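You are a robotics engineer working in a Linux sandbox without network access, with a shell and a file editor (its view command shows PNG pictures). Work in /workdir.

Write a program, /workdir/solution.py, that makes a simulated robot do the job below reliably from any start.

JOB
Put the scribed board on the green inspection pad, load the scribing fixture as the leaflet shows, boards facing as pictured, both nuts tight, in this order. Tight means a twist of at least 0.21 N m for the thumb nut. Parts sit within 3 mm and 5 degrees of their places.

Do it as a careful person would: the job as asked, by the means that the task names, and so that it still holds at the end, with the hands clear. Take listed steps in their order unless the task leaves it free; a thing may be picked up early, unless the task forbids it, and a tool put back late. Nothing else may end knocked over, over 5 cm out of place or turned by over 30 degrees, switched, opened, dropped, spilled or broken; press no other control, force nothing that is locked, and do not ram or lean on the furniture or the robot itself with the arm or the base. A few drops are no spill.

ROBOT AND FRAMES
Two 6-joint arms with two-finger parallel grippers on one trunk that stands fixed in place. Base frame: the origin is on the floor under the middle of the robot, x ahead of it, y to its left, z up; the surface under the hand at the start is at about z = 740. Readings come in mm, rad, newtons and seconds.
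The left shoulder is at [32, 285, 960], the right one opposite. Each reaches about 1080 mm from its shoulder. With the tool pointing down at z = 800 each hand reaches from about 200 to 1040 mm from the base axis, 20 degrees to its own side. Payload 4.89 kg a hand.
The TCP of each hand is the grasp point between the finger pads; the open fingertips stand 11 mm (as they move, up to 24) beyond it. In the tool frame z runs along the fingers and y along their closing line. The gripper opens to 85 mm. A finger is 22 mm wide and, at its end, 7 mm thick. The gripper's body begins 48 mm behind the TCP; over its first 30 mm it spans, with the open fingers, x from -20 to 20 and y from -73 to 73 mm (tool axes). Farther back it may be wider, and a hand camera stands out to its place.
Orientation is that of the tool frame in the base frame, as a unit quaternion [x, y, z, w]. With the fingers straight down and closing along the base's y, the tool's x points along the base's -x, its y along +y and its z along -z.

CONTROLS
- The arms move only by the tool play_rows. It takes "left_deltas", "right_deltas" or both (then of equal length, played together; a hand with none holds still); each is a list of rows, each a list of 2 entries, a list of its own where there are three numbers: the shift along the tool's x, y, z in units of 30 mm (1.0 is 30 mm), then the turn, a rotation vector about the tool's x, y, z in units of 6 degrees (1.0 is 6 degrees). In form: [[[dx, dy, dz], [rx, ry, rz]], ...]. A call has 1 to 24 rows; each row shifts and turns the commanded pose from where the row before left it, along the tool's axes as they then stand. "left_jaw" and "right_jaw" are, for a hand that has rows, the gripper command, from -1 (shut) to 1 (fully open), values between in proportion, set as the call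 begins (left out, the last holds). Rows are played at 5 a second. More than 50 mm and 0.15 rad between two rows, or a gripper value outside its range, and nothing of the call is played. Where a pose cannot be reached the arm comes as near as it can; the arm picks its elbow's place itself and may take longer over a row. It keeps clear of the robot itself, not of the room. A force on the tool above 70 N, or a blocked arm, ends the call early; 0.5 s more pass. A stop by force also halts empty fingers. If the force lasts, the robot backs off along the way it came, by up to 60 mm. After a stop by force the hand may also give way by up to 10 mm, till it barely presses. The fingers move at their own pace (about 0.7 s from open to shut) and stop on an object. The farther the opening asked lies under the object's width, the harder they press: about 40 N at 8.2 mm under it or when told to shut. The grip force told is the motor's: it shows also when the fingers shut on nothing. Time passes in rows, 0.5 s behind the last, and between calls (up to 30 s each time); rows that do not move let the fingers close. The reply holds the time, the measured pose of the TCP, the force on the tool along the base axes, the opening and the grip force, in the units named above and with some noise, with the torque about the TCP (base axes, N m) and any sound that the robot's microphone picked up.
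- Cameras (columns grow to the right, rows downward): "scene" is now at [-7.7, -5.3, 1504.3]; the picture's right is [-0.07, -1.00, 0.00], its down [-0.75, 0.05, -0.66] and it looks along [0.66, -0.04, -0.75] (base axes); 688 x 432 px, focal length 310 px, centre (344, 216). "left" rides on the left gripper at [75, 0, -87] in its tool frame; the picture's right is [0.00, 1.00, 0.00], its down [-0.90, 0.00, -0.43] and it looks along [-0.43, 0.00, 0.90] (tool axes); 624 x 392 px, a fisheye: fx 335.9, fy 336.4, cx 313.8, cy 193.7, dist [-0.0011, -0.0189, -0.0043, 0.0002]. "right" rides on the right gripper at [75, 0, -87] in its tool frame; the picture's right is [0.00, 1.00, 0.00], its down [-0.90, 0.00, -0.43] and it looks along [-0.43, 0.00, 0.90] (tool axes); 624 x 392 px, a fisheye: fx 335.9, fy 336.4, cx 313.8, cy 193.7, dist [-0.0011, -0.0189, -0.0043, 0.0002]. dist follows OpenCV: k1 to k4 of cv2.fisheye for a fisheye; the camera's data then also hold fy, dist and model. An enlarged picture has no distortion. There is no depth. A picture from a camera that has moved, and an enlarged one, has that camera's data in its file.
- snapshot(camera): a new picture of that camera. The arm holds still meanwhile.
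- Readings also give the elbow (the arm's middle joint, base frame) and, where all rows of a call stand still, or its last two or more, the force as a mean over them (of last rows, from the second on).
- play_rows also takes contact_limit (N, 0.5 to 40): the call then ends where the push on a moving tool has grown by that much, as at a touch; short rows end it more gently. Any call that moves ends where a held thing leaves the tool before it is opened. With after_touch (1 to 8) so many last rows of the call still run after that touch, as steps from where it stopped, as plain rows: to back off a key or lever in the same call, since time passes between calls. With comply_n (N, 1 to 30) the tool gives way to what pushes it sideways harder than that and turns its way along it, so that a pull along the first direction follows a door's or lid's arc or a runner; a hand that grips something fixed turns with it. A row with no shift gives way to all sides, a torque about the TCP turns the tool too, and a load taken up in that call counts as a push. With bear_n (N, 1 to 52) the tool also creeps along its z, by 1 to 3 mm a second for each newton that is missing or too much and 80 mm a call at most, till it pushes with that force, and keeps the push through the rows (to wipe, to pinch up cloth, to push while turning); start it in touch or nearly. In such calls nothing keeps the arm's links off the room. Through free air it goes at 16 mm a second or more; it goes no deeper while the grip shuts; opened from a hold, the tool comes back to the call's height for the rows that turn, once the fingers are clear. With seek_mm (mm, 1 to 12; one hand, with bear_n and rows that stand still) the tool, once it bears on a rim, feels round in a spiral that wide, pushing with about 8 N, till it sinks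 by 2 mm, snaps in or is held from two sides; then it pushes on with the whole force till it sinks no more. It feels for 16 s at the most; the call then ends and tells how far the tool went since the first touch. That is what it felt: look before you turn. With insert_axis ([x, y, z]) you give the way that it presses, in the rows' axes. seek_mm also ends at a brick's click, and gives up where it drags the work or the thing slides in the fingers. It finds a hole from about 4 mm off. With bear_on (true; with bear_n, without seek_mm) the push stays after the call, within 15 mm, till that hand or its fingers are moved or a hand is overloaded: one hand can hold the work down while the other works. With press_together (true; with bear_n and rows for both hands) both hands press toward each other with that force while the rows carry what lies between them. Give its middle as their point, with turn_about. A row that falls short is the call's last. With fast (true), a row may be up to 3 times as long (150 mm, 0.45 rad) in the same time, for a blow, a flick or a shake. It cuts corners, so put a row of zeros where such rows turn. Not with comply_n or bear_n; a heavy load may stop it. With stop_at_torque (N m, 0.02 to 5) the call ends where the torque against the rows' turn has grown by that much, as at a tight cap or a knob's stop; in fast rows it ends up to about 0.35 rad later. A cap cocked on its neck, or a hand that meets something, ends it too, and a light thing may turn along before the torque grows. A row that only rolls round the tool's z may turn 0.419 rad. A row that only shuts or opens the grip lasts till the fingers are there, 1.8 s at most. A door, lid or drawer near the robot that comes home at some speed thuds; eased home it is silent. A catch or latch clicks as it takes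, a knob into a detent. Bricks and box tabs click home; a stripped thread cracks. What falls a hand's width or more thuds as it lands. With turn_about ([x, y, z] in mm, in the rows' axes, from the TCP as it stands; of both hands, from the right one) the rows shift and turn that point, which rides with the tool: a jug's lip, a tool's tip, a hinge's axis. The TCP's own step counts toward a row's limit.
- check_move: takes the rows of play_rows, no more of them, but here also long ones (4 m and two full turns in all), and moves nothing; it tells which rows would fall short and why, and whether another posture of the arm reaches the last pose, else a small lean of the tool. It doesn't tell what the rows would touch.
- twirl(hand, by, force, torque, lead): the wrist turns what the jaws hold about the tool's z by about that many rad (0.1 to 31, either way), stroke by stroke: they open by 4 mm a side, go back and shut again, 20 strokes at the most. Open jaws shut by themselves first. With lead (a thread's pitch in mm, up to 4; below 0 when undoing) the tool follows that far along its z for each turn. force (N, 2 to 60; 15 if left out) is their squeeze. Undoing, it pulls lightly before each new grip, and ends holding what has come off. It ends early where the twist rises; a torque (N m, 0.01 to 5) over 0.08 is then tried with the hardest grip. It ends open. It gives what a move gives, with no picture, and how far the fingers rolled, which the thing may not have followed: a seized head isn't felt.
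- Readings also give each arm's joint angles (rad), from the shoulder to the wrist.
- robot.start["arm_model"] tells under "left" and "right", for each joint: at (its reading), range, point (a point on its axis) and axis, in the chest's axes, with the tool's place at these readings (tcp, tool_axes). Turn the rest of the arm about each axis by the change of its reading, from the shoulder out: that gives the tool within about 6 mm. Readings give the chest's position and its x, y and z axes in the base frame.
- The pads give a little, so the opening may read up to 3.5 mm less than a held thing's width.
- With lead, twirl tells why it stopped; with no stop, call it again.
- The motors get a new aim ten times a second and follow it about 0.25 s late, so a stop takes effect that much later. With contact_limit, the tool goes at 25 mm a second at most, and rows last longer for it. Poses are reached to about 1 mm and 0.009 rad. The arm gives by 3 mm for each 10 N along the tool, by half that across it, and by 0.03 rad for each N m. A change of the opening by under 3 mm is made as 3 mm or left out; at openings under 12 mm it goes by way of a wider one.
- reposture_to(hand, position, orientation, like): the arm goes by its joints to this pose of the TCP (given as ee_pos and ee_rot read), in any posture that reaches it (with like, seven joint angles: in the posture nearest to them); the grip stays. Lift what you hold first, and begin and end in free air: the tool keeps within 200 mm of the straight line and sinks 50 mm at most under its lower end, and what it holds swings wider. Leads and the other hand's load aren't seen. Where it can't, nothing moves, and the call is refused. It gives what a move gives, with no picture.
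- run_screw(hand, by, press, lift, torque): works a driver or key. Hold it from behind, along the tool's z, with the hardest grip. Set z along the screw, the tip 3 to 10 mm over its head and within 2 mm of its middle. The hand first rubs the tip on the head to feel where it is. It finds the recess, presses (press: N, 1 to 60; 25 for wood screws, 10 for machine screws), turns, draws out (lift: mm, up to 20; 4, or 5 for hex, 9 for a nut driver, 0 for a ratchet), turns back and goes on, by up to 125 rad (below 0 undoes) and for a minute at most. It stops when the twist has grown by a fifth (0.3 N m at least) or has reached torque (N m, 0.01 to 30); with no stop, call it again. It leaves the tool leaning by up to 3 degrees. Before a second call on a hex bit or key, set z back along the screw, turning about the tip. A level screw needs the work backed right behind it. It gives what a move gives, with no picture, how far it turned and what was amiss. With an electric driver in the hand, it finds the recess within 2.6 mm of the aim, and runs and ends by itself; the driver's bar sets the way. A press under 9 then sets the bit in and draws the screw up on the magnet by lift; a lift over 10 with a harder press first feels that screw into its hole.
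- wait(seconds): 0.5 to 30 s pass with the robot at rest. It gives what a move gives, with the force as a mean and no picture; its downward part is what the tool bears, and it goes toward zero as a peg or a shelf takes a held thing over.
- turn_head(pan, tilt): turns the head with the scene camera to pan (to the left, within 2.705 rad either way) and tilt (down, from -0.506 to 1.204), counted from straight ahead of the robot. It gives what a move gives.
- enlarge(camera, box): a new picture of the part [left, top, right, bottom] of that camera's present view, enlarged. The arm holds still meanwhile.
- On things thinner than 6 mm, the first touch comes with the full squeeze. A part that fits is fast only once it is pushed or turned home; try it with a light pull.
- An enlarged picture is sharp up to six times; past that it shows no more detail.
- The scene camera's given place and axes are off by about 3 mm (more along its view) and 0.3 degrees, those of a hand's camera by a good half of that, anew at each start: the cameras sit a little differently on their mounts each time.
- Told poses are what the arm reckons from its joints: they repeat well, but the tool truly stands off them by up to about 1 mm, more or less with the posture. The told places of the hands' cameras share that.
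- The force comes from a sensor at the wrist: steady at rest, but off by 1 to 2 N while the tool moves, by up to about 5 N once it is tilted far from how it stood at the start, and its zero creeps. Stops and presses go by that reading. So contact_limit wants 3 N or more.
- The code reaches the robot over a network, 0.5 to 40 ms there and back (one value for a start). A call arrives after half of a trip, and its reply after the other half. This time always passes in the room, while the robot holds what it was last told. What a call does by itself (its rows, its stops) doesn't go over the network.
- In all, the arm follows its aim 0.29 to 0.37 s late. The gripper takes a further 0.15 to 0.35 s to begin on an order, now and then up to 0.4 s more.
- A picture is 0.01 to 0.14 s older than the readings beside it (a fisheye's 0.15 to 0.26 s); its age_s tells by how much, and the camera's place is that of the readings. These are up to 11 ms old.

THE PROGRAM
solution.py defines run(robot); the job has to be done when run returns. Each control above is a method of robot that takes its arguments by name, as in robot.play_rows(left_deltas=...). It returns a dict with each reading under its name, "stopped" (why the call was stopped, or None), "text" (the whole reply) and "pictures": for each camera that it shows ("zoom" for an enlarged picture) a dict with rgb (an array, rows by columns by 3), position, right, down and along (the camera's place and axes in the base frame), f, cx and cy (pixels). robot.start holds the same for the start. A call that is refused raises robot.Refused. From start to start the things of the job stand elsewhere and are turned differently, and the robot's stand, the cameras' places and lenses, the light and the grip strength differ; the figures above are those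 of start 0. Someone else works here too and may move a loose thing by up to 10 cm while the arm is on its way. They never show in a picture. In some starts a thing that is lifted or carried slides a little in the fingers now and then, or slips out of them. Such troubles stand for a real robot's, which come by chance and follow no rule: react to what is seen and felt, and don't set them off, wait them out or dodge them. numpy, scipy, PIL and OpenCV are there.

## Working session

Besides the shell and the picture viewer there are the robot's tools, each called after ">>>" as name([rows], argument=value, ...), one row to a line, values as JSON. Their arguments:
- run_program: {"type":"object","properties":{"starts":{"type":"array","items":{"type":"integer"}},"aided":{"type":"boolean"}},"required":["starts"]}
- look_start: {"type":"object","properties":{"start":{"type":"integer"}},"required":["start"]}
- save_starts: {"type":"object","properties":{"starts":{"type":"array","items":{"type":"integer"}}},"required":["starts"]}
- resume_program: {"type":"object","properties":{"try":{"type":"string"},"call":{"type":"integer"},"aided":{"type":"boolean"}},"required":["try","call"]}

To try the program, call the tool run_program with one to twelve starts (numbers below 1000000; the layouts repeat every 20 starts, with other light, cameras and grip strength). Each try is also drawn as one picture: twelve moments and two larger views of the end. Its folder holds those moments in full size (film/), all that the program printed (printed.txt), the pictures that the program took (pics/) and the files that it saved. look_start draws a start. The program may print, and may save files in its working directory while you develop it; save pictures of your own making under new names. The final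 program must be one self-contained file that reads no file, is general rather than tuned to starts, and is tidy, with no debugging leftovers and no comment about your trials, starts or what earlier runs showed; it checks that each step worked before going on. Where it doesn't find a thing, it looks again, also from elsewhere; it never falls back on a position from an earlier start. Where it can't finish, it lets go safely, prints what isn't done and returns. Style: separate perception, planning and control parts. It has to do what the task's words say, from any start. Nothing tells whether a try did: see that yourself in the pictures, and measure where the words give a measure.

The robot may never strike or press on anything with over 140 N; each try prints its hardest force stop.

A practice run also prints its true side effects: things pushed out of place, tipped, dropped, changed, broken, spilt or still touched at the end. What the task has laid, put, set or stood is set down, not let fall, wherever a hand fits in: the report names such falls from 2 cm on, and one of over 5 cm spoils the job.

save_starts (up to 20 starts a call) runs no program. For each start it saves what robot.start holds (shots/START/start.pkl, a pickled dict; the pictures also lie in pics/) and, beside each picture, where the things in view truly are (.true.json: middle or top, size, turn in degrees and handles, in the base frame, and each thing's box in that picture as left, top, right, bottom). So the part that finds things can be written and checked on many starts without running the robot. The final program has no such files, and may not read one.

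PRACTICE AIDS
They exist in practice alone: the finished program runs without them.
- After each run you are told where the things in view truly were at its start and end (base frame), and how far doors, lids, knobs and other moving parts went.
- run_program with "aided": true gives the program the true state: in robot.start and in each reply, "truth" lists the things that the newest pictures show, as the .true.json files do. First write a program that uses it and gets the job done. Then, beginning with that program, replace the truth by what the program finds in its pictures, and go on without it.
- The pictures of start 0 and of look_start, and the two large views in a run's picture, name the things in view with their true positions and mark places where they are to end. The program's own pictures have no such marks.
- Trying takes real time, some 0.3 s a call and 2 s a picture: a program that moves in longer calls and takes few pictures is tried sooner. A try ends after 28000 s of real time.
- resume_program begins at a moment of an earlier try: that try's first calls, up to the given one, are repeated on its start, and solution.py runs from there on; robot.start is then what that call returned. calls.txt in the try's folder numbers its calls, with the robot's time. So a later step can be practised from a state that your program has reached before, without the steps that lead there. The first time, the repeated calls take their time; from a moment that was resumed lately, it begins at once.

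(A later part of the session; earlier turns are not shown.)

```bash
cd /workdir && ls src dev hooks runs && cat src/00*.py 2>/dev/null; cat src/20_perception.py
```

```text
dev:
dbg.py
e1.py
e2.py
e3.py
e4.py
lib0.py
mont.py
off.py
proto1.py
show.py
slides.py
sum.py
t_arm.py
t_arm2.py
t_cal.py
t_meas.py
t_scene.py
t_steel.py
t_stray.py
t_top.py
tile.py
util.py

hooks:
droppin.py
drops.py
h.py
pinch.py

runs:
002_start0
003_start0
004_start0
005_start0
006_start0
006_start1
006_start2
006_start3
006_start4
006_start5
006_start6
006_start7
006_start8
006_start9
007_start0
008_start0
009_start0
010_start0
011_start1
011_start2
012_start1
012_start2
012_start3
012_start4
013_start3
014_start3
015_start3
016_start14
016_start16
016_start5
017_start14
018_start5
019_start16
020_start22
020_start24
020_start28
020_start36
021_start10
021_start13
021_start17
021_start7

src:
10_geometry.py
20_perception.py
30_planning.py
40_control.py
50_task.py
# =============================================================================
# Perception: pictures in, poses out
# =============================================================================

TABLE_COLOUR = np.array([124.0, 129.0, 139.0])
HUES = {"copper": (5, 30, 0.38), "brass": (31, 66, 0.45), "green": (95, 165, 0.28),
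        "blue": (200, 240, 0.36)}

Match = namedtuple("Match", "score pose")
Fit = namedtuple("Fit", "pose support visible")
Edges = namedtuple("Edges", "points along outward channel sign")


def camera_pose(picture):
    frame = pose(picture["position"])
    frame[:3, :3] = np.column_stack([picture["right"], picture["down"], picture["along"]])
    return frame


def to_pixels(lens, local):
    """Pixels of points given in a camera's frame, through its own lens."""
    x, y, z = np.moveaxis(local, -1, 0)
    if lens.get("model") == "fisheye":
        radius = np.maximum(np.hypot(x, y), 1e-9)
        angle = np.arctan2(radius, z)
        scale = angle * np.polyval([*lens["dist"][::-1], 1.0], angle ** 2) / radius
    else:
        scale = 1.0 / np.maximum(z, 1e-3)
    return np.stack([lens["cx"] + lens["f"] * x * scale,
                     lens["cy"] + lens.get("fy", lens["f"]) * y * scale], -1)


def sample(image, pixels, outside=None):
    """Image values at the pixels; beyond the image, the given value or the nearest."""
    if not pixels.size:
        return np.zeros(pixels.shape[:-1])
    pixels = pixels.astype(np.float32)
    return cv2.remap(image, pixels[..., 0], pixels[..., 1], cv2.INTER_LINEAR, borderValue=outside or 0,
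                     borderMode=cv2.BORDER_REPLICATE if outside is None else cv2.BORDER_CONSTANT)


def white_balance(picture):
    """Channel gains that give the table top its known colour."""
    grid = np.mgrid[330:760:6, -520:520:6]
    table = np.stack([grid[0], grid[1], np.full(grid[0].shape, TABLE_Z)], -1)
    pixels = to_pixels(picture, apply(inverse(camera_pose(picture)), table))
    colours = sample(picture["rgb"], pixels, 0).reshape(-1, 3).astype(float)
    colours = colours[(colours.min(1) > 55) & (colours.min(1) > 0.72 * colours.max(1))]
    return TABLE_COLOUR / np.median(colours, axis=0)


class View:
    """A white-balanced picture with the pose of its camera."""

    def __init__(self, picture, gains, mount=np.eye(4), tool=None, opening=None):
        self.lens = picture
        self.told = camera_pose(picture)
        self.pose = self.told @ mount
        self.tool, self.opening = tool, opening
        self.rgb = cv2.GaussianBlur((picture["rgb"] * gains).astype(np.float32), (0, 0), 0.8)
        self._channels = {}

    @property
    def eye(self):
        return self.pose[:3, 3]

    def project(self, points):
        return to_pixels(self.lens, apply(inverse(self.pose), points))

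    def scale(self, point):
        """Pixels per mm at a point."""
        return self.lens["f"] / max(apply(inverse(self.pose), point)[2], 1.0)

    def at_height(self, point, z):
        """The point of height z on the same line of sight."""
        ray = point - self.eye
        return self.eye + ray * (z - self.eye[2]) / ray[2]

    def sees(self, points):
        """Which points are in the picture and not behind the hand's own gripper."""
        pixels = self.project(points)
        height, width = self.rgb.shape[:2]
        seen = np.all((pixels > 4) & (pixels < (width - 5, height - 5)), axis=-1)
        if self.tool is not None:
            eye = apply(inverse(self.tool), self.eye)
            rays = apply(inverse(self.tool), points) - eye + 1e-9
            for low, high in np.array(BODY_BOXES + finger_boxes(self.opening)):
                first, second = (low - (1.5, 0.5, 1.5) - eye) / rays, (high + (1.5, 0.5, 1.5) - eye) / rays
                enter = np.minimum(first, second).max(-1)
                seen &= ~((enter < np.maximum(first, second).min(-1)) & (enter < 1))
        return seen

    def channel(self, name):
        if name not in self._channels:
            self._channels[name] = self._make_channel(name).astype(np.float32)
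        return self._channels[name]

    def _make_channel(self, name):
        red, green, blue = np.moveaxis(self.rgb, -1, 0)
        if name in HUES:
            low, high, least = HUES[name]
            hue, saturation, value = np.moveaxis(cv2.cvtColor(self.rgb, cv2.COLOR_RGB2HSV), -1, 0)
            return (hue > low) & (hue < high) & (saturation > least) & (value > 40)
        if name == "gleam":
            scale = self.scale(self.at_height(self.eye + self.pose[:3, 2], TABLE_Z))
            wide, narrow = (cv2.getStructuringElement(cv2.MORPH_ELLIPSE, (int(mm * scale) | 1,) * 2) for mm in (11, 6))
            return (np.minimum(cv2.morphologyEx(self.channel("grey"), cv2.MORPH_TOPHAT, wide) / 50, 1) *
                    (1 - cv2.dilate(self.channel("copper"), narrow)))
        return {"grey": lambda: (red + green + blue) / 3, "white": lambda: blue,
                "yellowness": lambda: (red + green) / 2 - blue, "blueness": lambda: blue - red,
                "greenness": lambda: green - (red + blue) / 2,
                "dark": lambda: np.clip((120 - self.channel("grey")) / 40, 0, 1)}[name]()

    def gradient(self, name, blur):
        """A channel's smoothed gradient, evened out so that faint edges count nearly as strong ones do."""
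        if (name, blur) not in self._channels:
            slopes = blur * np.dstack(np.gradient(cv2.GaussianBlur(self.channel(name), (0, 0), blur))[::-1])
            size = np.linalg.norm(slopes, axis=-1, keepdims=True)
            self._channels[name, blur] = (slopes / (size + (4 if name == "grey" else 12))).astype(np.float32)
        return self._channels[name, blur]

    def rectify(self, name, frame, half, step):
        """A channel on the x-y plane of a frame; rows run along x, columns along y."""
        counts = np.round(np.array(half) / step).astype(int)
        grid = np.mgrid[-counts[0]:counts[0] + 1, -counts[1]:counts[1] + 1] * step
        points = np.stack([grid[0], grid[1], np.zeros(grid[0].shape)], -1)
        image = self.channel(name)
        blur = 0.4 * step * self.scale(frame[:3, 3])
        if blur > 1:
            image = cv2.GaussianBlur(image, (0, 0), blur)
        outside = TABLE_COLOUR.mean() if name == "grey" else 0.0
        return sample(image, self.project(apply(frame, points)), outside), points


# ---- Finding things: patterns matched in rectified pictures ------------------

Pattern = namedtuple("Pattern", "channel radius step yaws least regions")


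def in_rectangles(x, y, rectangles, margin=0.0):
    return np.any([(abs(x - cx) < hx + margin) & (abs(y - cy) < hy + margin)
                   for cx, cy, hx, hy in rectangles], axis=0)


def board_regions(copper):
    def regions(x, y):
        field = in_rectangles(x, y, copper)
        return field, in_rectangles(x, y, [(0, 0, *BOARD_HALF)], 1.0) & ~field
    return regions


def slab_regions(half, margin, holes=()):
    def regions(x, y):
        solid = in_rectangles(x, y, [(0, 0, *half)])
        if holes:
            solid &= ~in_rectangles(x, y, holes)
        return solid, in_rectangles(x, y, [(0, 0, *half)], margin) & ~solid
    return regions


def fixture_regions(x, y):
    nests = in_rectangles(x, y, [(*nest, *NEST_HALF) for nest in NESTS])
    return in_rectangles(x, y, [(0, 0, *BASE_HALF)], -8.0) & ~nests, nests


def nut_regions(x, y):
    radius = np.hypot(x, y)
    return (radius > 5) & (radius < NUT_RADIUS), (radius > NUT_RADIUS + 6) & (radius < 24)


def pin_regions(x, y):
    return (abs(x) < 19) & (abs(y) < 2.5), (abs(x) < 19) & (abs(y) > 4.5) & (abs(y) < 7)


def degrees(start, stop, step):
    return np.radians(np.arange(start, stop, step))


FIXTURE_PATTERN = Pattern("dark", 160, 2.0, degrees(-45, 46, 3), 0.6, fixture_regions)
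PAD_PATTERN = Pattern("green", 105, 2.0, degrees(-90, 90, 5), 0.5, slab_regions(PAD_HALF, 10))
MASK_PATTERN = Pattern("blue", 165, 2.0, degrees(-90, 90, 2), 0.55,
                       slab_regions(MASK_HALF, 10, MASK_WINDOWS))
HOLDER_PATTERN = Pattern("grey", 115, 1.5, degrees(0, 180, 2), 42, slab_regions(HOLDER_HALF, 10))
BOARD_PATTERN = Pattern("copper", 35, 1.0, degrees(0, 360, 4), 0.5, board_regions(BOARD_COPPER))
SCRIBED_PATTERN = Pattern("copper", 35, 1.0, degrees(-90, 90, 4), 0.5, board_regions(SCRIBED_COPPER))
NUT_PATTERN = Pattern("brass", 25, 1.0, [0.0], 0.6, nut_regions)
PIN_PATTERN = Pattern("gleam", 21, 0.75, degrees(0, 180, 5), 0.5, pin_regions)


def match(view, pattern, centre, half, apart):
    """Places on a level plane where the pattern fits, best first.

    The score is the channel's mean inside the pattern less its mean around it.
    """
    frame = pose(centre)
    image, points = view.rectify(pattern.channel, frame, np.add(half, (pattern.radius,) * 2),
                                 pattern.step)
    count = int(round(pattern.radius / pattern.step))
    u, v = np.mgrid[-count:count + 1, -count:count + 1] * pattern.step
    points = points[count:-count, count:-count]
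    scores, yaws = np.full(points.shape[:2], -np.inf), np.zeros(points.shape[:2])
    for yaw in pattern.yaws:
        c, s = np.cos(yaw), np.sin(yaw)
        inside, around = pattern.regions(c * u + s * v, c * v - s * u)
        weights = (inside / inside.sum() - around / around.sum()).astype(np.float32)
        score = cv2.matchTemplate(image, weights, cv2.TM_CCORR)
        yaws[score > scores] = yaw
        scores = np.maximum(scores, score)
    found = []
    while scores.max() > pattern.least:
        best = np.unravel_index(scores.argmax(), scores.shape)
        near = np.linalg.norm(points - points[best], axis=-1)
        top = (near < 4 * pattern.step) & (scores > 0.98 * scores[best])
        found.append(Match(scores[best], pose(apply(frame, points[top].mean(0)), yaws[best])))
        scores[near < apart] = -np.inf
    return found


def shown_on_leaflet(view, point, fixture):
    """Whether the line of sight to a point passes where the leaflet may stand."""
    eye, target = apply(inverse(fixture), [view.eye, point]) + (0, 0, NEST_HEIGHT)
    before, behind = (p[0] - LEAFLET_FOOT - LEAFLET_SLOPE * p[2] for p in (eye, target))
    if before >= 0 or behind <= 0:
        return False
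    crossing = eye + (target - eye) * before / (before - behind)
    return LEAFLET_SPAN[0] < crossing[1] < LEAFLET_SPAN[1] and crossing[2] < LEAFLET_HEIGHT


# ---- Measuring things: outlines fitted to the edges in pictures --------------

def line_edges(start, end, outward, channel, sign, spacing):
    """Edge points on a line; with sign 1 the channel falls outward, with 0 either way."""
    start, end = np.array(start, float), np.array(end, float)
    length = np.linalg.norm(end - start)
    shares = np.linspace(1.2 / length, 1 - 1.2 / length, max(2, int(length / spacing)))[:, None]
    ones = np.ones_like(shares)
    return Edges(start + shares * (end - start), ones * (end - start) / length,
                 ones * np.array(outward, float), channel, sign)


def rectangle_edges(rectangle, channel, sign, spacing):
    x, y, hx, hy = rectangle
    return ([line_edges((x + i * hx, y - hy, 0), (x + i * hx, y + hy, 0), (i, 0, 0), channel, sign, spacing)
             for i in (-1, 1)] +
            [line_edges((x - hx, y + j * hy, 0), (x + hx, y + j * hy, 0), (0, j, 0), channel, sign, spacing)
             for j in (-1, 1)])


def arc_edges(centre, radius, channel, sign, count, middle=0.0, half_span=np.pi):
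    angles = middle + half_span * (2 * (np.arange(count) + 0.5) / count - 1)
    outward = np.stack([np.cos(angles), np.sin(angles), np.zeros(count)], -1)
    return Edges(np.add(centre, radius * outward), np.cross((0, 0, 1.0), outward), outward, channel, sign)


def cylinder_edges(eye, radius, top, bottom, channel, sign, spacing):
    """Outline of a cylinder about z as seen from an eye: upper end, lower end and sides."""
    facing = np.arctan2(eye[1], eye[0])
    grazing = np.arccos(min(radius / max(np.hypot(eye[0], eye[1]), 1e-6), 1.0))
    edges = []
    for end, way in ((top, 1), (bottom, -1)):
        in_sight = way * (eye[2] - end) > 0
        middle, half_span = (facing + np.pi, np.pi - grazing) if in_sight else (facing, grazing)
        count = int(2 * half_span * radius / spacing) * int(in_sight or grazing > 1.0)
        arc = arc_edges((0, 0, end), radius, channel, sign, count, middle, half_span)
        edges.append(arc._replace(outward=arc.outward + (0, 0, way)))
    for angle in (facing - grazing, facing + grazing) * int(grazing > 1.0):
        side = np.array([np.cos(angle), np.sin(angle), 0.0])
        edges.append(line_edges(radius * side + (0, 0, top), radius * side + (0, 0, bottom),
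                                side, channel, sign, spacing))
    return edges


def only(edges, keep):
    return edges._replace(points=edges.points[keep], along=edges.along[keep], outward=edges.outward[keep])


def board_outline(copper):
    edges = [e for field in copper for e in rectangle_edges(field, "white", -1, 2.0)]
    return lambda eye: edges


def holder_outline(eye):
    return rectangle_edges((0, 0, *HOLDER_HALF), "grey", 1, 3.0)


def pad_outline(eye):
    return rectangle_edges((0, 0, *PAD_HALF), "greenness", 1, 3.0)


def mask_outline(eye):
    """Edges of the mask's top face that hide what lies below them, as seen from the eye."""
    edges = rectangle_edges((0, 0, *MASK_HALF), "blueness", 1, 4.0)
    edges += [e for window in MASK_WINDOWS for e in rectangle_edges(window, "blueness", -1, 3.0)]
    edges += [arc_edges((x, y, 0), radius, "blueness", -1, 16) for x, y, radius in MASK_HOLES]
    clean = []
    for e in edges:
        rays = eye - e.points
        behind_handle = e.points + rays * (HANDLE_HEIGHT / rays[:, 2:])
        hidden = np.any([in_rectangles(*(e.points + share * (behind_handle - e.points))[:, :2].T,
                                       [(0, 0, *HANDLE_HALF)], 1.5) for share in np.linspace(0, 1, 6)], axis=0)
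        clean.append(only(e, (e.sign * np.sum(rays * e.outward, -1) < 0) & ~hidden))
    return clean


def clear_of(edges, eye, radius, top, bottom):
    """The edge points whose line of sight misses a cylinder about z."""
    kept = []
    for e in edges:
        rays = (eye - e.points) / np.linalg.norm(eye - e.points, axis=1, keepdims=True)
< truncated lines 389-469 >
...zeros(7), 0.0

    def placed(values):
        return start @ pose(values[:3], turn=values[3:6])

    for reach in reaches:
        searches = [(view, *find_edge_points(view, placed(change), outline, reach)) for view in views]
        found = np.concatenate([search[-1] for search in searches])
        if found.sum() < 15:
            return Fit(start, 0.0, 0.0)
        pixel = 1.0 / np.mean([view.scale(start[:3, 3]) for view in views])

        def misses(values):
            frame = placed(values)
            return pixel * np.concatenate(
                [np.sum((view.project(apply(frame, points)) - pixels) * normals, 1) + signs * values[6]
                 for view, _, points, pixels, normals, signs, _ in searches])[found]

        width = max(0.2 * reach, 0.7 * pixel)
        for _ in range(4):
            miss = misses(change)
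            slopes = np.column_stack([(misses(change + step) - miss) / 1e-5 for step in 1e-5 * np.eye(7)])
            weights = 1.0 / (1.0 + (miss / width) ** 2) ** 2 / (3 * width) ** 2
            normal = slopes.T @ (slopes * weights[:, None]) + np.diag(freedom ** -2.0)
            change = change - np.linalg.solve(normal, slopes.T @ (weights * miss) + change / freedom ** 2)
        support = np.sum(abs(misses(change)) < max(0.25, 1.2 * pixel)) / len(found)
    return Fit(placed(change), float(support), np.mean([search[1].mean() for search in searches]))


def sweep(views, outline, middle, attitudes, places, cell):
    """Slide an outline over the pictures; for each attitude its best pose, the best of all first.

    middle is the point of the part that is tried round each of the places.
    """
    shifts = np.mgrid[-5:6, -5:6].reshape(2, -1).T * cell
    centres = places[:, None] + np.pad(shifts, ((0, 0), (0, 1)))
    moves = [view.project(centres) - view.project(places)[:, None] for view in views]
    results = []
    for attitude in attitudes:
        frame = attitude @ pose(-middle)
        scores, count = np.zeros(centres.shape[:2]), 0
        for view, move in zip(views, moves):
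            seen, points, _, normals, names, signs = outline_in_view(view, shifted(frame, places.mean(0)), outline)
            count += len(seen)
            every = slice(None, None, len(points) // 70 + 1)
            if len(points):
                pixels = view.project(apply(frame, points[every]) + places[:, None])[:, None] + move[:, :, None]
                blur = round(0.6 * cell * view.scale(places.mean(0)), 1)
                slopes = sample(view.gradient(names[0], blur), pixels.reshape(scores.size, -1, 2))
                falls = -np.einsum("ijk,jk->ij", slopes, normals[every].astype(np.float32))
                falls = np.where(signs[every] == 0, abs(falls), falls * signs[every])
                scores += falls.mean(1).reshape(scores.shape) * len(points)
        best = np.unravel_index(scores.argmax(), scores.shape)
        results.append(Match(scores[best] / count, shifted(frame, centres[best])))
    return sorted(results, key=lambda result: -result.score)


def locate_fixture(view, rough):
    """The fixture's pose as one close view shows it, or None."""
    pattern = FIXTURE_PATTERN._replace(step=1.0, yaws=yaw_of(rough) + degrees(-4, 5, 1), least=0.4)
    return next((found.pose for found in match(view, pattern, rough[:3, 3], (30, 30), 100)), None)


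def find_dots(view, fixture):
    """The nests' dark dots that this view shows: their indices and their pixels."""
    indices, pixels = [], []
    for index in np.flatnonzero(view.sees(apply(fixture, NEST_DOTS))):
        frame = fixture @ pose(NEST_DOTS[index])
        patch, points = view.rectify("grey", frame, (6.0, 6.0), 0.15)
        level = np.median(patch)
        darkest = np.unravel_index(cv2.GaussianBlur(patch, (0, 0), 5).argmin(), patch.shape)
        radius = np.linalg.norm(points - points[darkest], axis=-1)
        ring = patch[(radius > 2.2) & (radius < 3.0)]
        if (abs(points[darkest]).max() > 3.8 or patch[darkest] > 0.7 * level or
                ring.min() < 0.8 * level or level < 90):
            continue
        weights = np.clip(0.9 * ring.mean() - patch, 0, None) * (radius < 2.2)
        indices.append(index)
        pixels.append(view.project(apply(frame, np.tensordot(weights, points, 2) / weights.sum())))
    return np.array(indices, int), np.array(pixels).reshape(-1, 2)


def calibrate(sightings, fixture):
    """Camera mounting error and fixture pose from the dots in several views.

    The fixture's height is taken as given, and the arm may be a little off in each view.
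    Returns both and the typical miss in mm.
    """
    def unpack(values):
        return (pose(values[:3], turn=values[3:6]),
                fixture @ pose((values[6], values[7], 0), turn=values[8:11]))

    def misses(values):
        mount, frame = unpack(values)
        rows = []
        for (view, indices, pixels), error in zip(sightings, values[11:].reshape(-1, 6)):
            local = apply(inverse(view.told @ mount) @ frame @ pose(error[:3], turn=error[3:]), NEST_DOTS[indices])
            rows.append((to_pixels(view.lens, local) - pixels) / view.scale(frame[:3, 3]))
        return np.concatenate(rows).ravel()

    spread = np.array([2, 2, 3, 0.003, 0.003, 0.003, 20, 20, 0.002, 0.002, 0.2] +
                      [0.25, 0.25, 0.25, 0.001, 0.001, 0.001] * len(sightings))
    values = least_squares(lambda v: np.append(np.arcsinh(misses(v) / 0.1), v / spread), np.zeros(len(spread)),
                           x_scale=spread).x
    return (*unpack(values), float(np.median(abs(misses(values)))))


# ---- The kinds of things -----------------------------------------------------

def attitudes(most, step, yaws=(0,)):
    """Turns that spread a part's z evenly within an angle of the vertical; all in degrees."""
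    turns = [(0.0, 0.0, 0.0)]
    for tilt in degrees(step, most + 1, step):
        ways = np.linspace(0, 2 * np.pi, int(360 * np.sin(tilt) / step) + 1, endpoint=False)
        turns += [(tilt * np.cos(way), tilt * np.sin(way), 0.0) for way in ways]
    return [pose(turn=turn) @ pose(yaw=np.radians(yaw)) for turn in turns for yaw in yaws]


# size: half extents and height; heights: over the table, where its top is likely to be;
# support: the least share of its outline that has to show; twins: the turns about z that
# leave it the same; attitudes: how it may lie after a fall, from its pattern's pose.
Kind = namedtuple("Kind", "name pattern outline size heights support twins attitudes")

HALF_TURNS, ANY_TURN = (0.0, np.pi), tuple(degrees(0, 360, 5))
BOARD = Kind("copper board", BOARD_PATTERN, board_outline(BOARD_COPPER), (*BOARD_HALF, BOARD_THICKNESS),
             (FEED_HEIGHT + 1.6, 3.0, NEST_HEIGHT + 4.0, 11.0), 0.7, (0.0,),
             attitudes(48, 16, (-9, 0, 9, 171, 180, 189)))
SCRIBED = Kind("scribed board", SCRIBED_PATTERN, board_outline(SCRIBED_COPPER), BOARD.size,
               (NEST_HEIGHT + 1.6, 3.0, 15.0), 0.7, HALF_TURNS, attitudes(48, 16, (-9, 0, 9, 90)))
PIN = Kind("locating pin", PIN_PATTERN, standing_pin_outline, (PIN_RADIUS, PIN_RADIUS, PIN_LENGTH),
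           (10.0,), 0.5, ANY_TURN,
           [pose(yaw=yaw) @ pose(turn=(0, tilt, 0)) for yaw in degrees(-15, 16, 5) for tilt in degrees(45, 136, 15)])
MASK = Kind("window mask", MASK_PATTERN, mask_outline, (*MASK_HALF, MASK_HEIGHT),
            (MASK_HEIGHT, 20.0, 35.0), 0.6, HALF_TURNS, attitudes(28, 7, (-6, -3, 0, 3, 6)))
NUT = Kind("thumb nut", NUT_PATTERN, nut_outline, (NUT_RADIUS, NUT_RADIUS, NUT_HEIGHT),
           (NUT_HEIGHT + 3.0, NUT_HEIGHT + 14.0, 45.0), 0.5, ANY_TURN, attitudes(180, 18))
HOLDER = Kind("pin holder", HOLDER_PATTERN, holder_outline, (*HOLDER_HALF, HOLDER_HEIGHT),
              (HOLDER_HEIGHT,), 0.6, HALF_TURNS, [])
PAD = Kind("inspection pad", PAD_PATTERN, pad_outline, (*PAD_HALF, PAD_HEIGHT), (PAD_HEIGHT,), 0.5, HALF_TURNS, [])
KINDS = (BOARD, SCRIBED, PIN, MASK, NUT, HOLDER, PAD)

# How far a pose may be off before a fit: shifts along its axes, turns about them.
ON_TABLE = (3.0, 3.0, 0.5, 0.003, 0.003, 0.05)
NEARBY = (2.0, 2.0, 4.0, 0.03, 0.03, 0.05)
ANYHOW = (4.0, 4.0, 8.0, 0.2, 0.2, 0.1)
SLIDING = (0.5, 1.0, 5.0, 0.01, 0.01, 0.01)

# The support from which a fit needs no second thought, and from which it is worth a closer look.
SURE, DOUBTFUL = 0.85, 0.4
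# The tilts from which a part counts as askew, and a pin as lying.
ASKEW, LYING = 0.07, 0.3


def box_points(kind, frame, margin=7.0):
    """Corners of a box round a part."""
    half_x, half_y, height = kind.size
    return apply(frame, corners(half_x + margin, half_y + margin, (margin, -height - margin)))


def middle_of(kind, frame=np.eye(4)):
    return apply(frame, (0, 0, -kind.size[2] / 2))


def outline_of(kind, frame):
    return lying_pin_outline if kind is PIN and tilt_of(frame) > LYING else kind.outline


def steel_share(view, pin):
    """The share of a lying pin's face that is grey, and the same all along it."""
    x, y, _ = apply(inverse(pin), view.eye)
    angle, depth = np.meshgrid(np.arctan2(y, x) + np.linspace(-0.9, 0.9, 9), np.arange(4, PIN_LENGTH - 3, 1.5))
    points = apply(pin, np.stack([PIN_RADIUS * np.cos(angle), PIN_RADIUS * np.sin(angle), -depth], -1))
    colours = sample(view.rgb, view.project(points))
    grey = colours.mean(-1)
    plain = (abs(grey / np.median(grey, axis=0) - 1) < 0.15) & (np.ptp(colours, axis=-1) < 0.2 * grey)
    return np.mean(plain | ~view.sees(points))


def fit_part(views, kind, start, freedom, reaches):
    """Fit a part's outline; a lying pin, whose edges are faint, is told by its plain face."""
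    fit = fit_outline(views, outline_of(kind, start), start, freedom, reaches)
    if outline_of(kind, start) is lying_pin_outline:
        plain = np.mean([steel_share(view, fit.pose) for view in views]) > 0.8
        return fit._replace(support=min(1.25 * fit.support, 1.0) * plain)
    return fit


def fit_pin(views, expected, freedom):
    """The two rims of a pin's head are easily taken for each other, so the fit starts from several places."""
    best = Fit(expected, 0.0, 0.0)
    for shift in product(*[(0.0, -1.3, 1.3) if free >= 1 else (0.0,) for free in freedom[:3]]):
        if best.support < 0.7:
            fit = fit_part(views, PIN, expected @ pose(shift), freedom, (3, 2, 1, 0.5))
            best = fit if fit.support > best.support + 0.03 else best
    return best


def measure(view, kind, expected, guided=False):
    """The pose of a part that should be near the expected one, or None.

    A pin shows too little to tell all of its pose: it either rests on something
    or, guided by the fingers or a bush, can only be off along its length.
    """
    if kind is PIN:
        fit = fit_pin([view], expected, NEARBY if tilt_of(expected) > LYING else SLIDING if guided else ON_TABLE)
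    else:
        fit = fit_part([view], kind, expected, NEARBY, (2, 1, 0.5))
        if fit.support < SURE or tilt_of(inverse(expected) @ fit.pose) > 0.03:
            wider = fit_part([view], kind, expected, ANYHOW, (6, 4, 2, 2, 1, 1, 0.5))
            fit = wider if wider.support > fit.support + 0.03 else fit
    return fit.pose if fit.support >= kind.support else None


def explain(views, view, kind, hint):
    """The best fit for a pattern found in one of the views: lying level if it does, else anyhow."""
    def starts():
        if kind is not PIN:
            for height in kind.heights:
                yield pose(view.at_height(hint[:3, 3], TABLE_Z + height), yaw_of(hint))
        cell = max(1.5, 0.035 * kind.size[1])
        places = np.array([view.at_height(hint[:3, 3], z) for z in np.arange(TABLE_Z + 2, TABLE_Z + 52, 2.5 * cell)])
        turns = [pose(yaw=yaw_of(hint)) @ turn for turn in kind.attitudes]
        outline = lying_pin_outline if kind is PIN else kind.outline
        for found in sweep(views, outline, middle_of(kind), turns, places, cell)[:8]:
            yield found.pose

    best = Fit(hint, 0.0, 0.0)
    for start in starts():
        fit = fit_part(views, kind, start, ANYHOW if kind.attitudes else ON_TABLE, (4, 3, 2, 1, 0.6))
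        if TABLE_Z - 6 < middle_of(kind, fit.pose)[2] < TABLE_Z + 70:
            best = max(best, fit._replace(support=fit.support * min(fit.visible / 0.75, 1)), key=lambda f: f.support)
        if best.support > 0.92:
            break
    return best


def covers(view, kind, part, hint):
    """Whether a part accounts for a pattern found in a view."""
    middle = middle_of(kind, part)
    offset = apply(inverse(part), view.at_height(hint[:3, 3], middle[2])) - middle_of(kind)
    return np.all(abs(offset) < np.array(kind.size) * (1, 1, 0.5) + 5)


def on_bench(view, frame, fixture):
    """Whether something seen can be a real thing on this table."""
    x, y = frame[:2, 3]
    return (TABLE_X[0] < x < TABLE_X[1] and TABLE_Y[0] < y < TABLE_Y[1] and
            not shown_on_leaflet(view, frame[:3, 3], fixture))


def is_decoy(view, kind, hint, fixture):
    """Whether a pattern is a picture on the leaflet, a brass bush or the steel of fence or studs."""
    def on_fixture(height):
        return apply(inverse(fixture), view.at_height(hint[:3, 3], fixture[2, 3] + height))[:2]

    steel = [(np.mean(FENCE_X), 0, 14, BASE_HALF[1])] + [(*stud, 9, 9) for stud in STUDS]
    return (not on_bench(view, hint, fixture) or
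            kind is NUT and in_rectangles(*on_fixture(BUSH_TOP), [(*bush, 8, 8) for bush in BUSHES]) or
            kind is PIN and in_rectangles(*on_fixture(STUD_TOP / 2), steel))


def recognise(views, kind, centre, half, fixture):
    """Fits, the best first, for whatever looks like a part of this kind round a place."""
    level, apart = (*centre[:2], TABLE_Z + kind.heights[0]), max(1.4 * min(kind.size[:2]), 12)
    lenient = kind.pattern._replace(least=kind.pattern.least / 2)
    hints = [(found, view) for view in views for found in match(view, lenient, level, (half, half), apart)[:12]]
    fits, doubts = [], 0
    for (_, hint), view in sorted(hints, key=lambda pair: -pair[0].score):
        if (doubts < 8 and view.sees(hint[:3, 3]) and not is_decoy(view, kind, hint, fixture) and
                not any(covers(view, kind, fit.pose, hint) for fit in fits)):
            fits.append(explain(views, view, kind, hint))
            doubts += fits[-1].support < kind.support
    return sorted(fits, key=lambda fit: -fit.support)


def standing_pins(views, holders, guesses):
    """Fits for pins that stand in the holes of a holder, or about where they are guessed to be."""
    holes = [pose(apply(holder, (side * along, 0, HOLDER_FLOOR + PIN_LENGTH - HOLDER_HEIGHT)))
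             for holder in holders for side in (-1, 1) for along in HOLDER_HOLES]
    fits = ([fit_part(views, PIN, hole, (1, 1, 1, 0.02, 0.02, 0.001), (2, 1, 0.6)) for hole in holes] +
            [fit_pin(views, levelled(guess), (2, 2, 3, 0.02, 0.02, 0.001))
             for guess in guesses if tilt_of(guess) < LYING])
    return [fit for fit in fits if fit.visible > 0.5]
```

```bash
cd /workdir && sed -n 255,350p src/20_perception.py
```

```text
def cylinder_edges(eye, radius, top, bottom, channel, sign, spacing):
    """Outline of a cylinder about z as seen from an eye: upper end, lower end and sides."""
    facing = np.arctan2(eye[1], eye[0])
    grazing = np.arccos(min(radius / max(np.hypot(eye[0], eye[1]), 1e-6), 1.0))
    edges = []
    for end, way in ((top, 1), (bottom, -1)):
        in_sight = way * (eye[2] - end) > 0
        middle, half_span = (facing + np.pi, np.pi - grazing) if in_sight else (facing, grazing)
        count = int(2 * half_span * radius / spacing) * int(in_sight or grazing > 1.0)
        arc = arc_edges((0, 0, end), radius, channel, sign, count, middle, half_span)
        edges.append(arc._replace(outward=arc.outward + (0, 0, way)))
    for angle in (facing - grazing, facing + grazing) * int(grazing > 1.0):
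        side = np.array([np.cos(angle), np.sin(angle), 0.0])
        edges.append(line_edges(radius * side + (0, 0, top), radius * side + (0, 0, bottom),
                                side, channel, sign, spacing))
    return edges


def only(edges, keep):
    return edges._replace(points=edges.points[keep], along=edges.along[keep], outward=edges.outward[keep])


def board_outline(copper):
    edges = [e for field in copper for e in rectangle_edges(field, "white", -1, 2.0)]
    return lambda eye: edges


def holder_outline(eye):
    return rectangle_edges((0, 0, *HOLDER_HALF), "grey", 1, 3.0)


def pad_outline(eye):
    return rectangle_edges((0, 0, *PAD_HALF), "greenness", 1, 3.0)


def mask_outline(eye):
    """Edges of the mask's top face that hide what lies below them, as seen from the eye."""
    edges = rectangle_edges((0, 0, *MASK_HALF), "blueness", 1, 4.0)
    edges += [e for window in MASK_WINDOWS for e in rectangle_edges(window, "blueness", -1, 3.0)]
    edges += [arc_edges((x, y, 0), radius, "blueness", -1, 16) for x, y, radius in MASK_HOLES]
    clean = []
    for e in edges:
        rays = eye - e.points
        behind_handle = e.points + rays * (HANDLE_HEIGHT / rays[:, 2:])
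        hidden = np.any([in_rectangles(*(e.points + share * (behind_handle - e.points))[:, :2].T,
                                       [(0, 0, *HANDLE_HALF)], 1.5) for share in np.linspace(0, 1, 6)], axis=0)
        clean.append(only(e, (e.sign * np.sum(rays * e.outward, -1) < 0) & ~hidden))
    return clean


def clear_of(edges, eye, radius, top, bottom):
    """The edge points whose line of sight misses a cylinder about z."""
    kept = []
    for e in edges:
        rays = (eye - e.points) / np.linalg.norm(eye - e.points, axis=1, keepdims=True)
        x, y, z = (e.points + np.arange(-28.0, 28.0, 1.0)[:, None, None] * rays).T
        kept.append(only(e, ~np.any((np.hypot(x, y) < radius) & (z < top) & (z > bottom), axis=1)))
    return kept


def nut_outline(eye):
    """The knurled rim and the boss under it, with the bore of the end that faces the eye."""
    rim, boss = (NUT_RADIUS, -0.4, -NUT_RIM), (BOSS_RADIUS, -NUT_RIM, -NUT_HEIGHT)
    edges = (clear_of(cylinder_edges(eye, *rim, "yellowness", 1, 1.2), eye, *boss) +
             clear_of(cylinder_edges(eye, *boss, "yellowness", 1, 1.2), eye, *rim))
    aside = np.hypot(*eye[:2])
    if abs(eye[2]) > 0.4 * aside:
        edges.append(arc_edges((0, 0, -NUT_HEIGHT * (eye[2] < 0)), NUT_BORE, "yellowness", -1, 30))
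    return edges


def standing_pin_outline(eye):
    """The chamfered head and the upper flanks; the mirror-like rest shows no dependable edges."""
    return ([arc_edges((0, 0, -PIN_CHAMFER), PIN_RADIUS, "grey", 0, 36),
             arc_edges((0, 0, 0), PIN_RADIUS - PIN_CHAMFER, "grey", 0, 36)] +
            cylinder_edges(eye, PIN_RADIUS, -PIN_CHAMFER, -28.0, "grey", 0, 2.0)[2:])


def lying_pin_outline(eye):
    ends = cylinder_edges(eye, PIN_RADIUS - PIN_CHAMFER, 0.0, -PIN_LENGTH, "grey", 0, 0.5)[:2]
    return ends + cylinder_edges(eye, PIN_RADIUS, -PIN_CHAMFER, PIN_CHAMFER - PIN_LENGTH, "grey", 0, 1.5)[2:]


def outline_in_view(view, frame, outline):
    """The points of an outline that a view can show, and which of all points they are.

    With them come their pixels, the outward normals in the picture, their channels and signs.
    """
    parts = [e for e in outline(apply(inverse(frame), view.eye)) if len(e.points)]
    points, along, outward = (np.vstack([e[k] for e in parts]) for k in range(3))
    names = np.concatenate([[e.channel] * len(e.points) for e in parts])
    signs = np.concatenate([[e.sign] * len(e.points) for e in parts])
    seen = view.sees(apply(frame, points))
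    points, along, outward, names, signs = (a[seen] for a in (points, along, outward, names, signs))
    pixels = view.project(apply(frame, points))
    normals = (view.project(apply(frame, points + 0.05 * along)) - pixels)[:, ::-1] * (1, -1)
```

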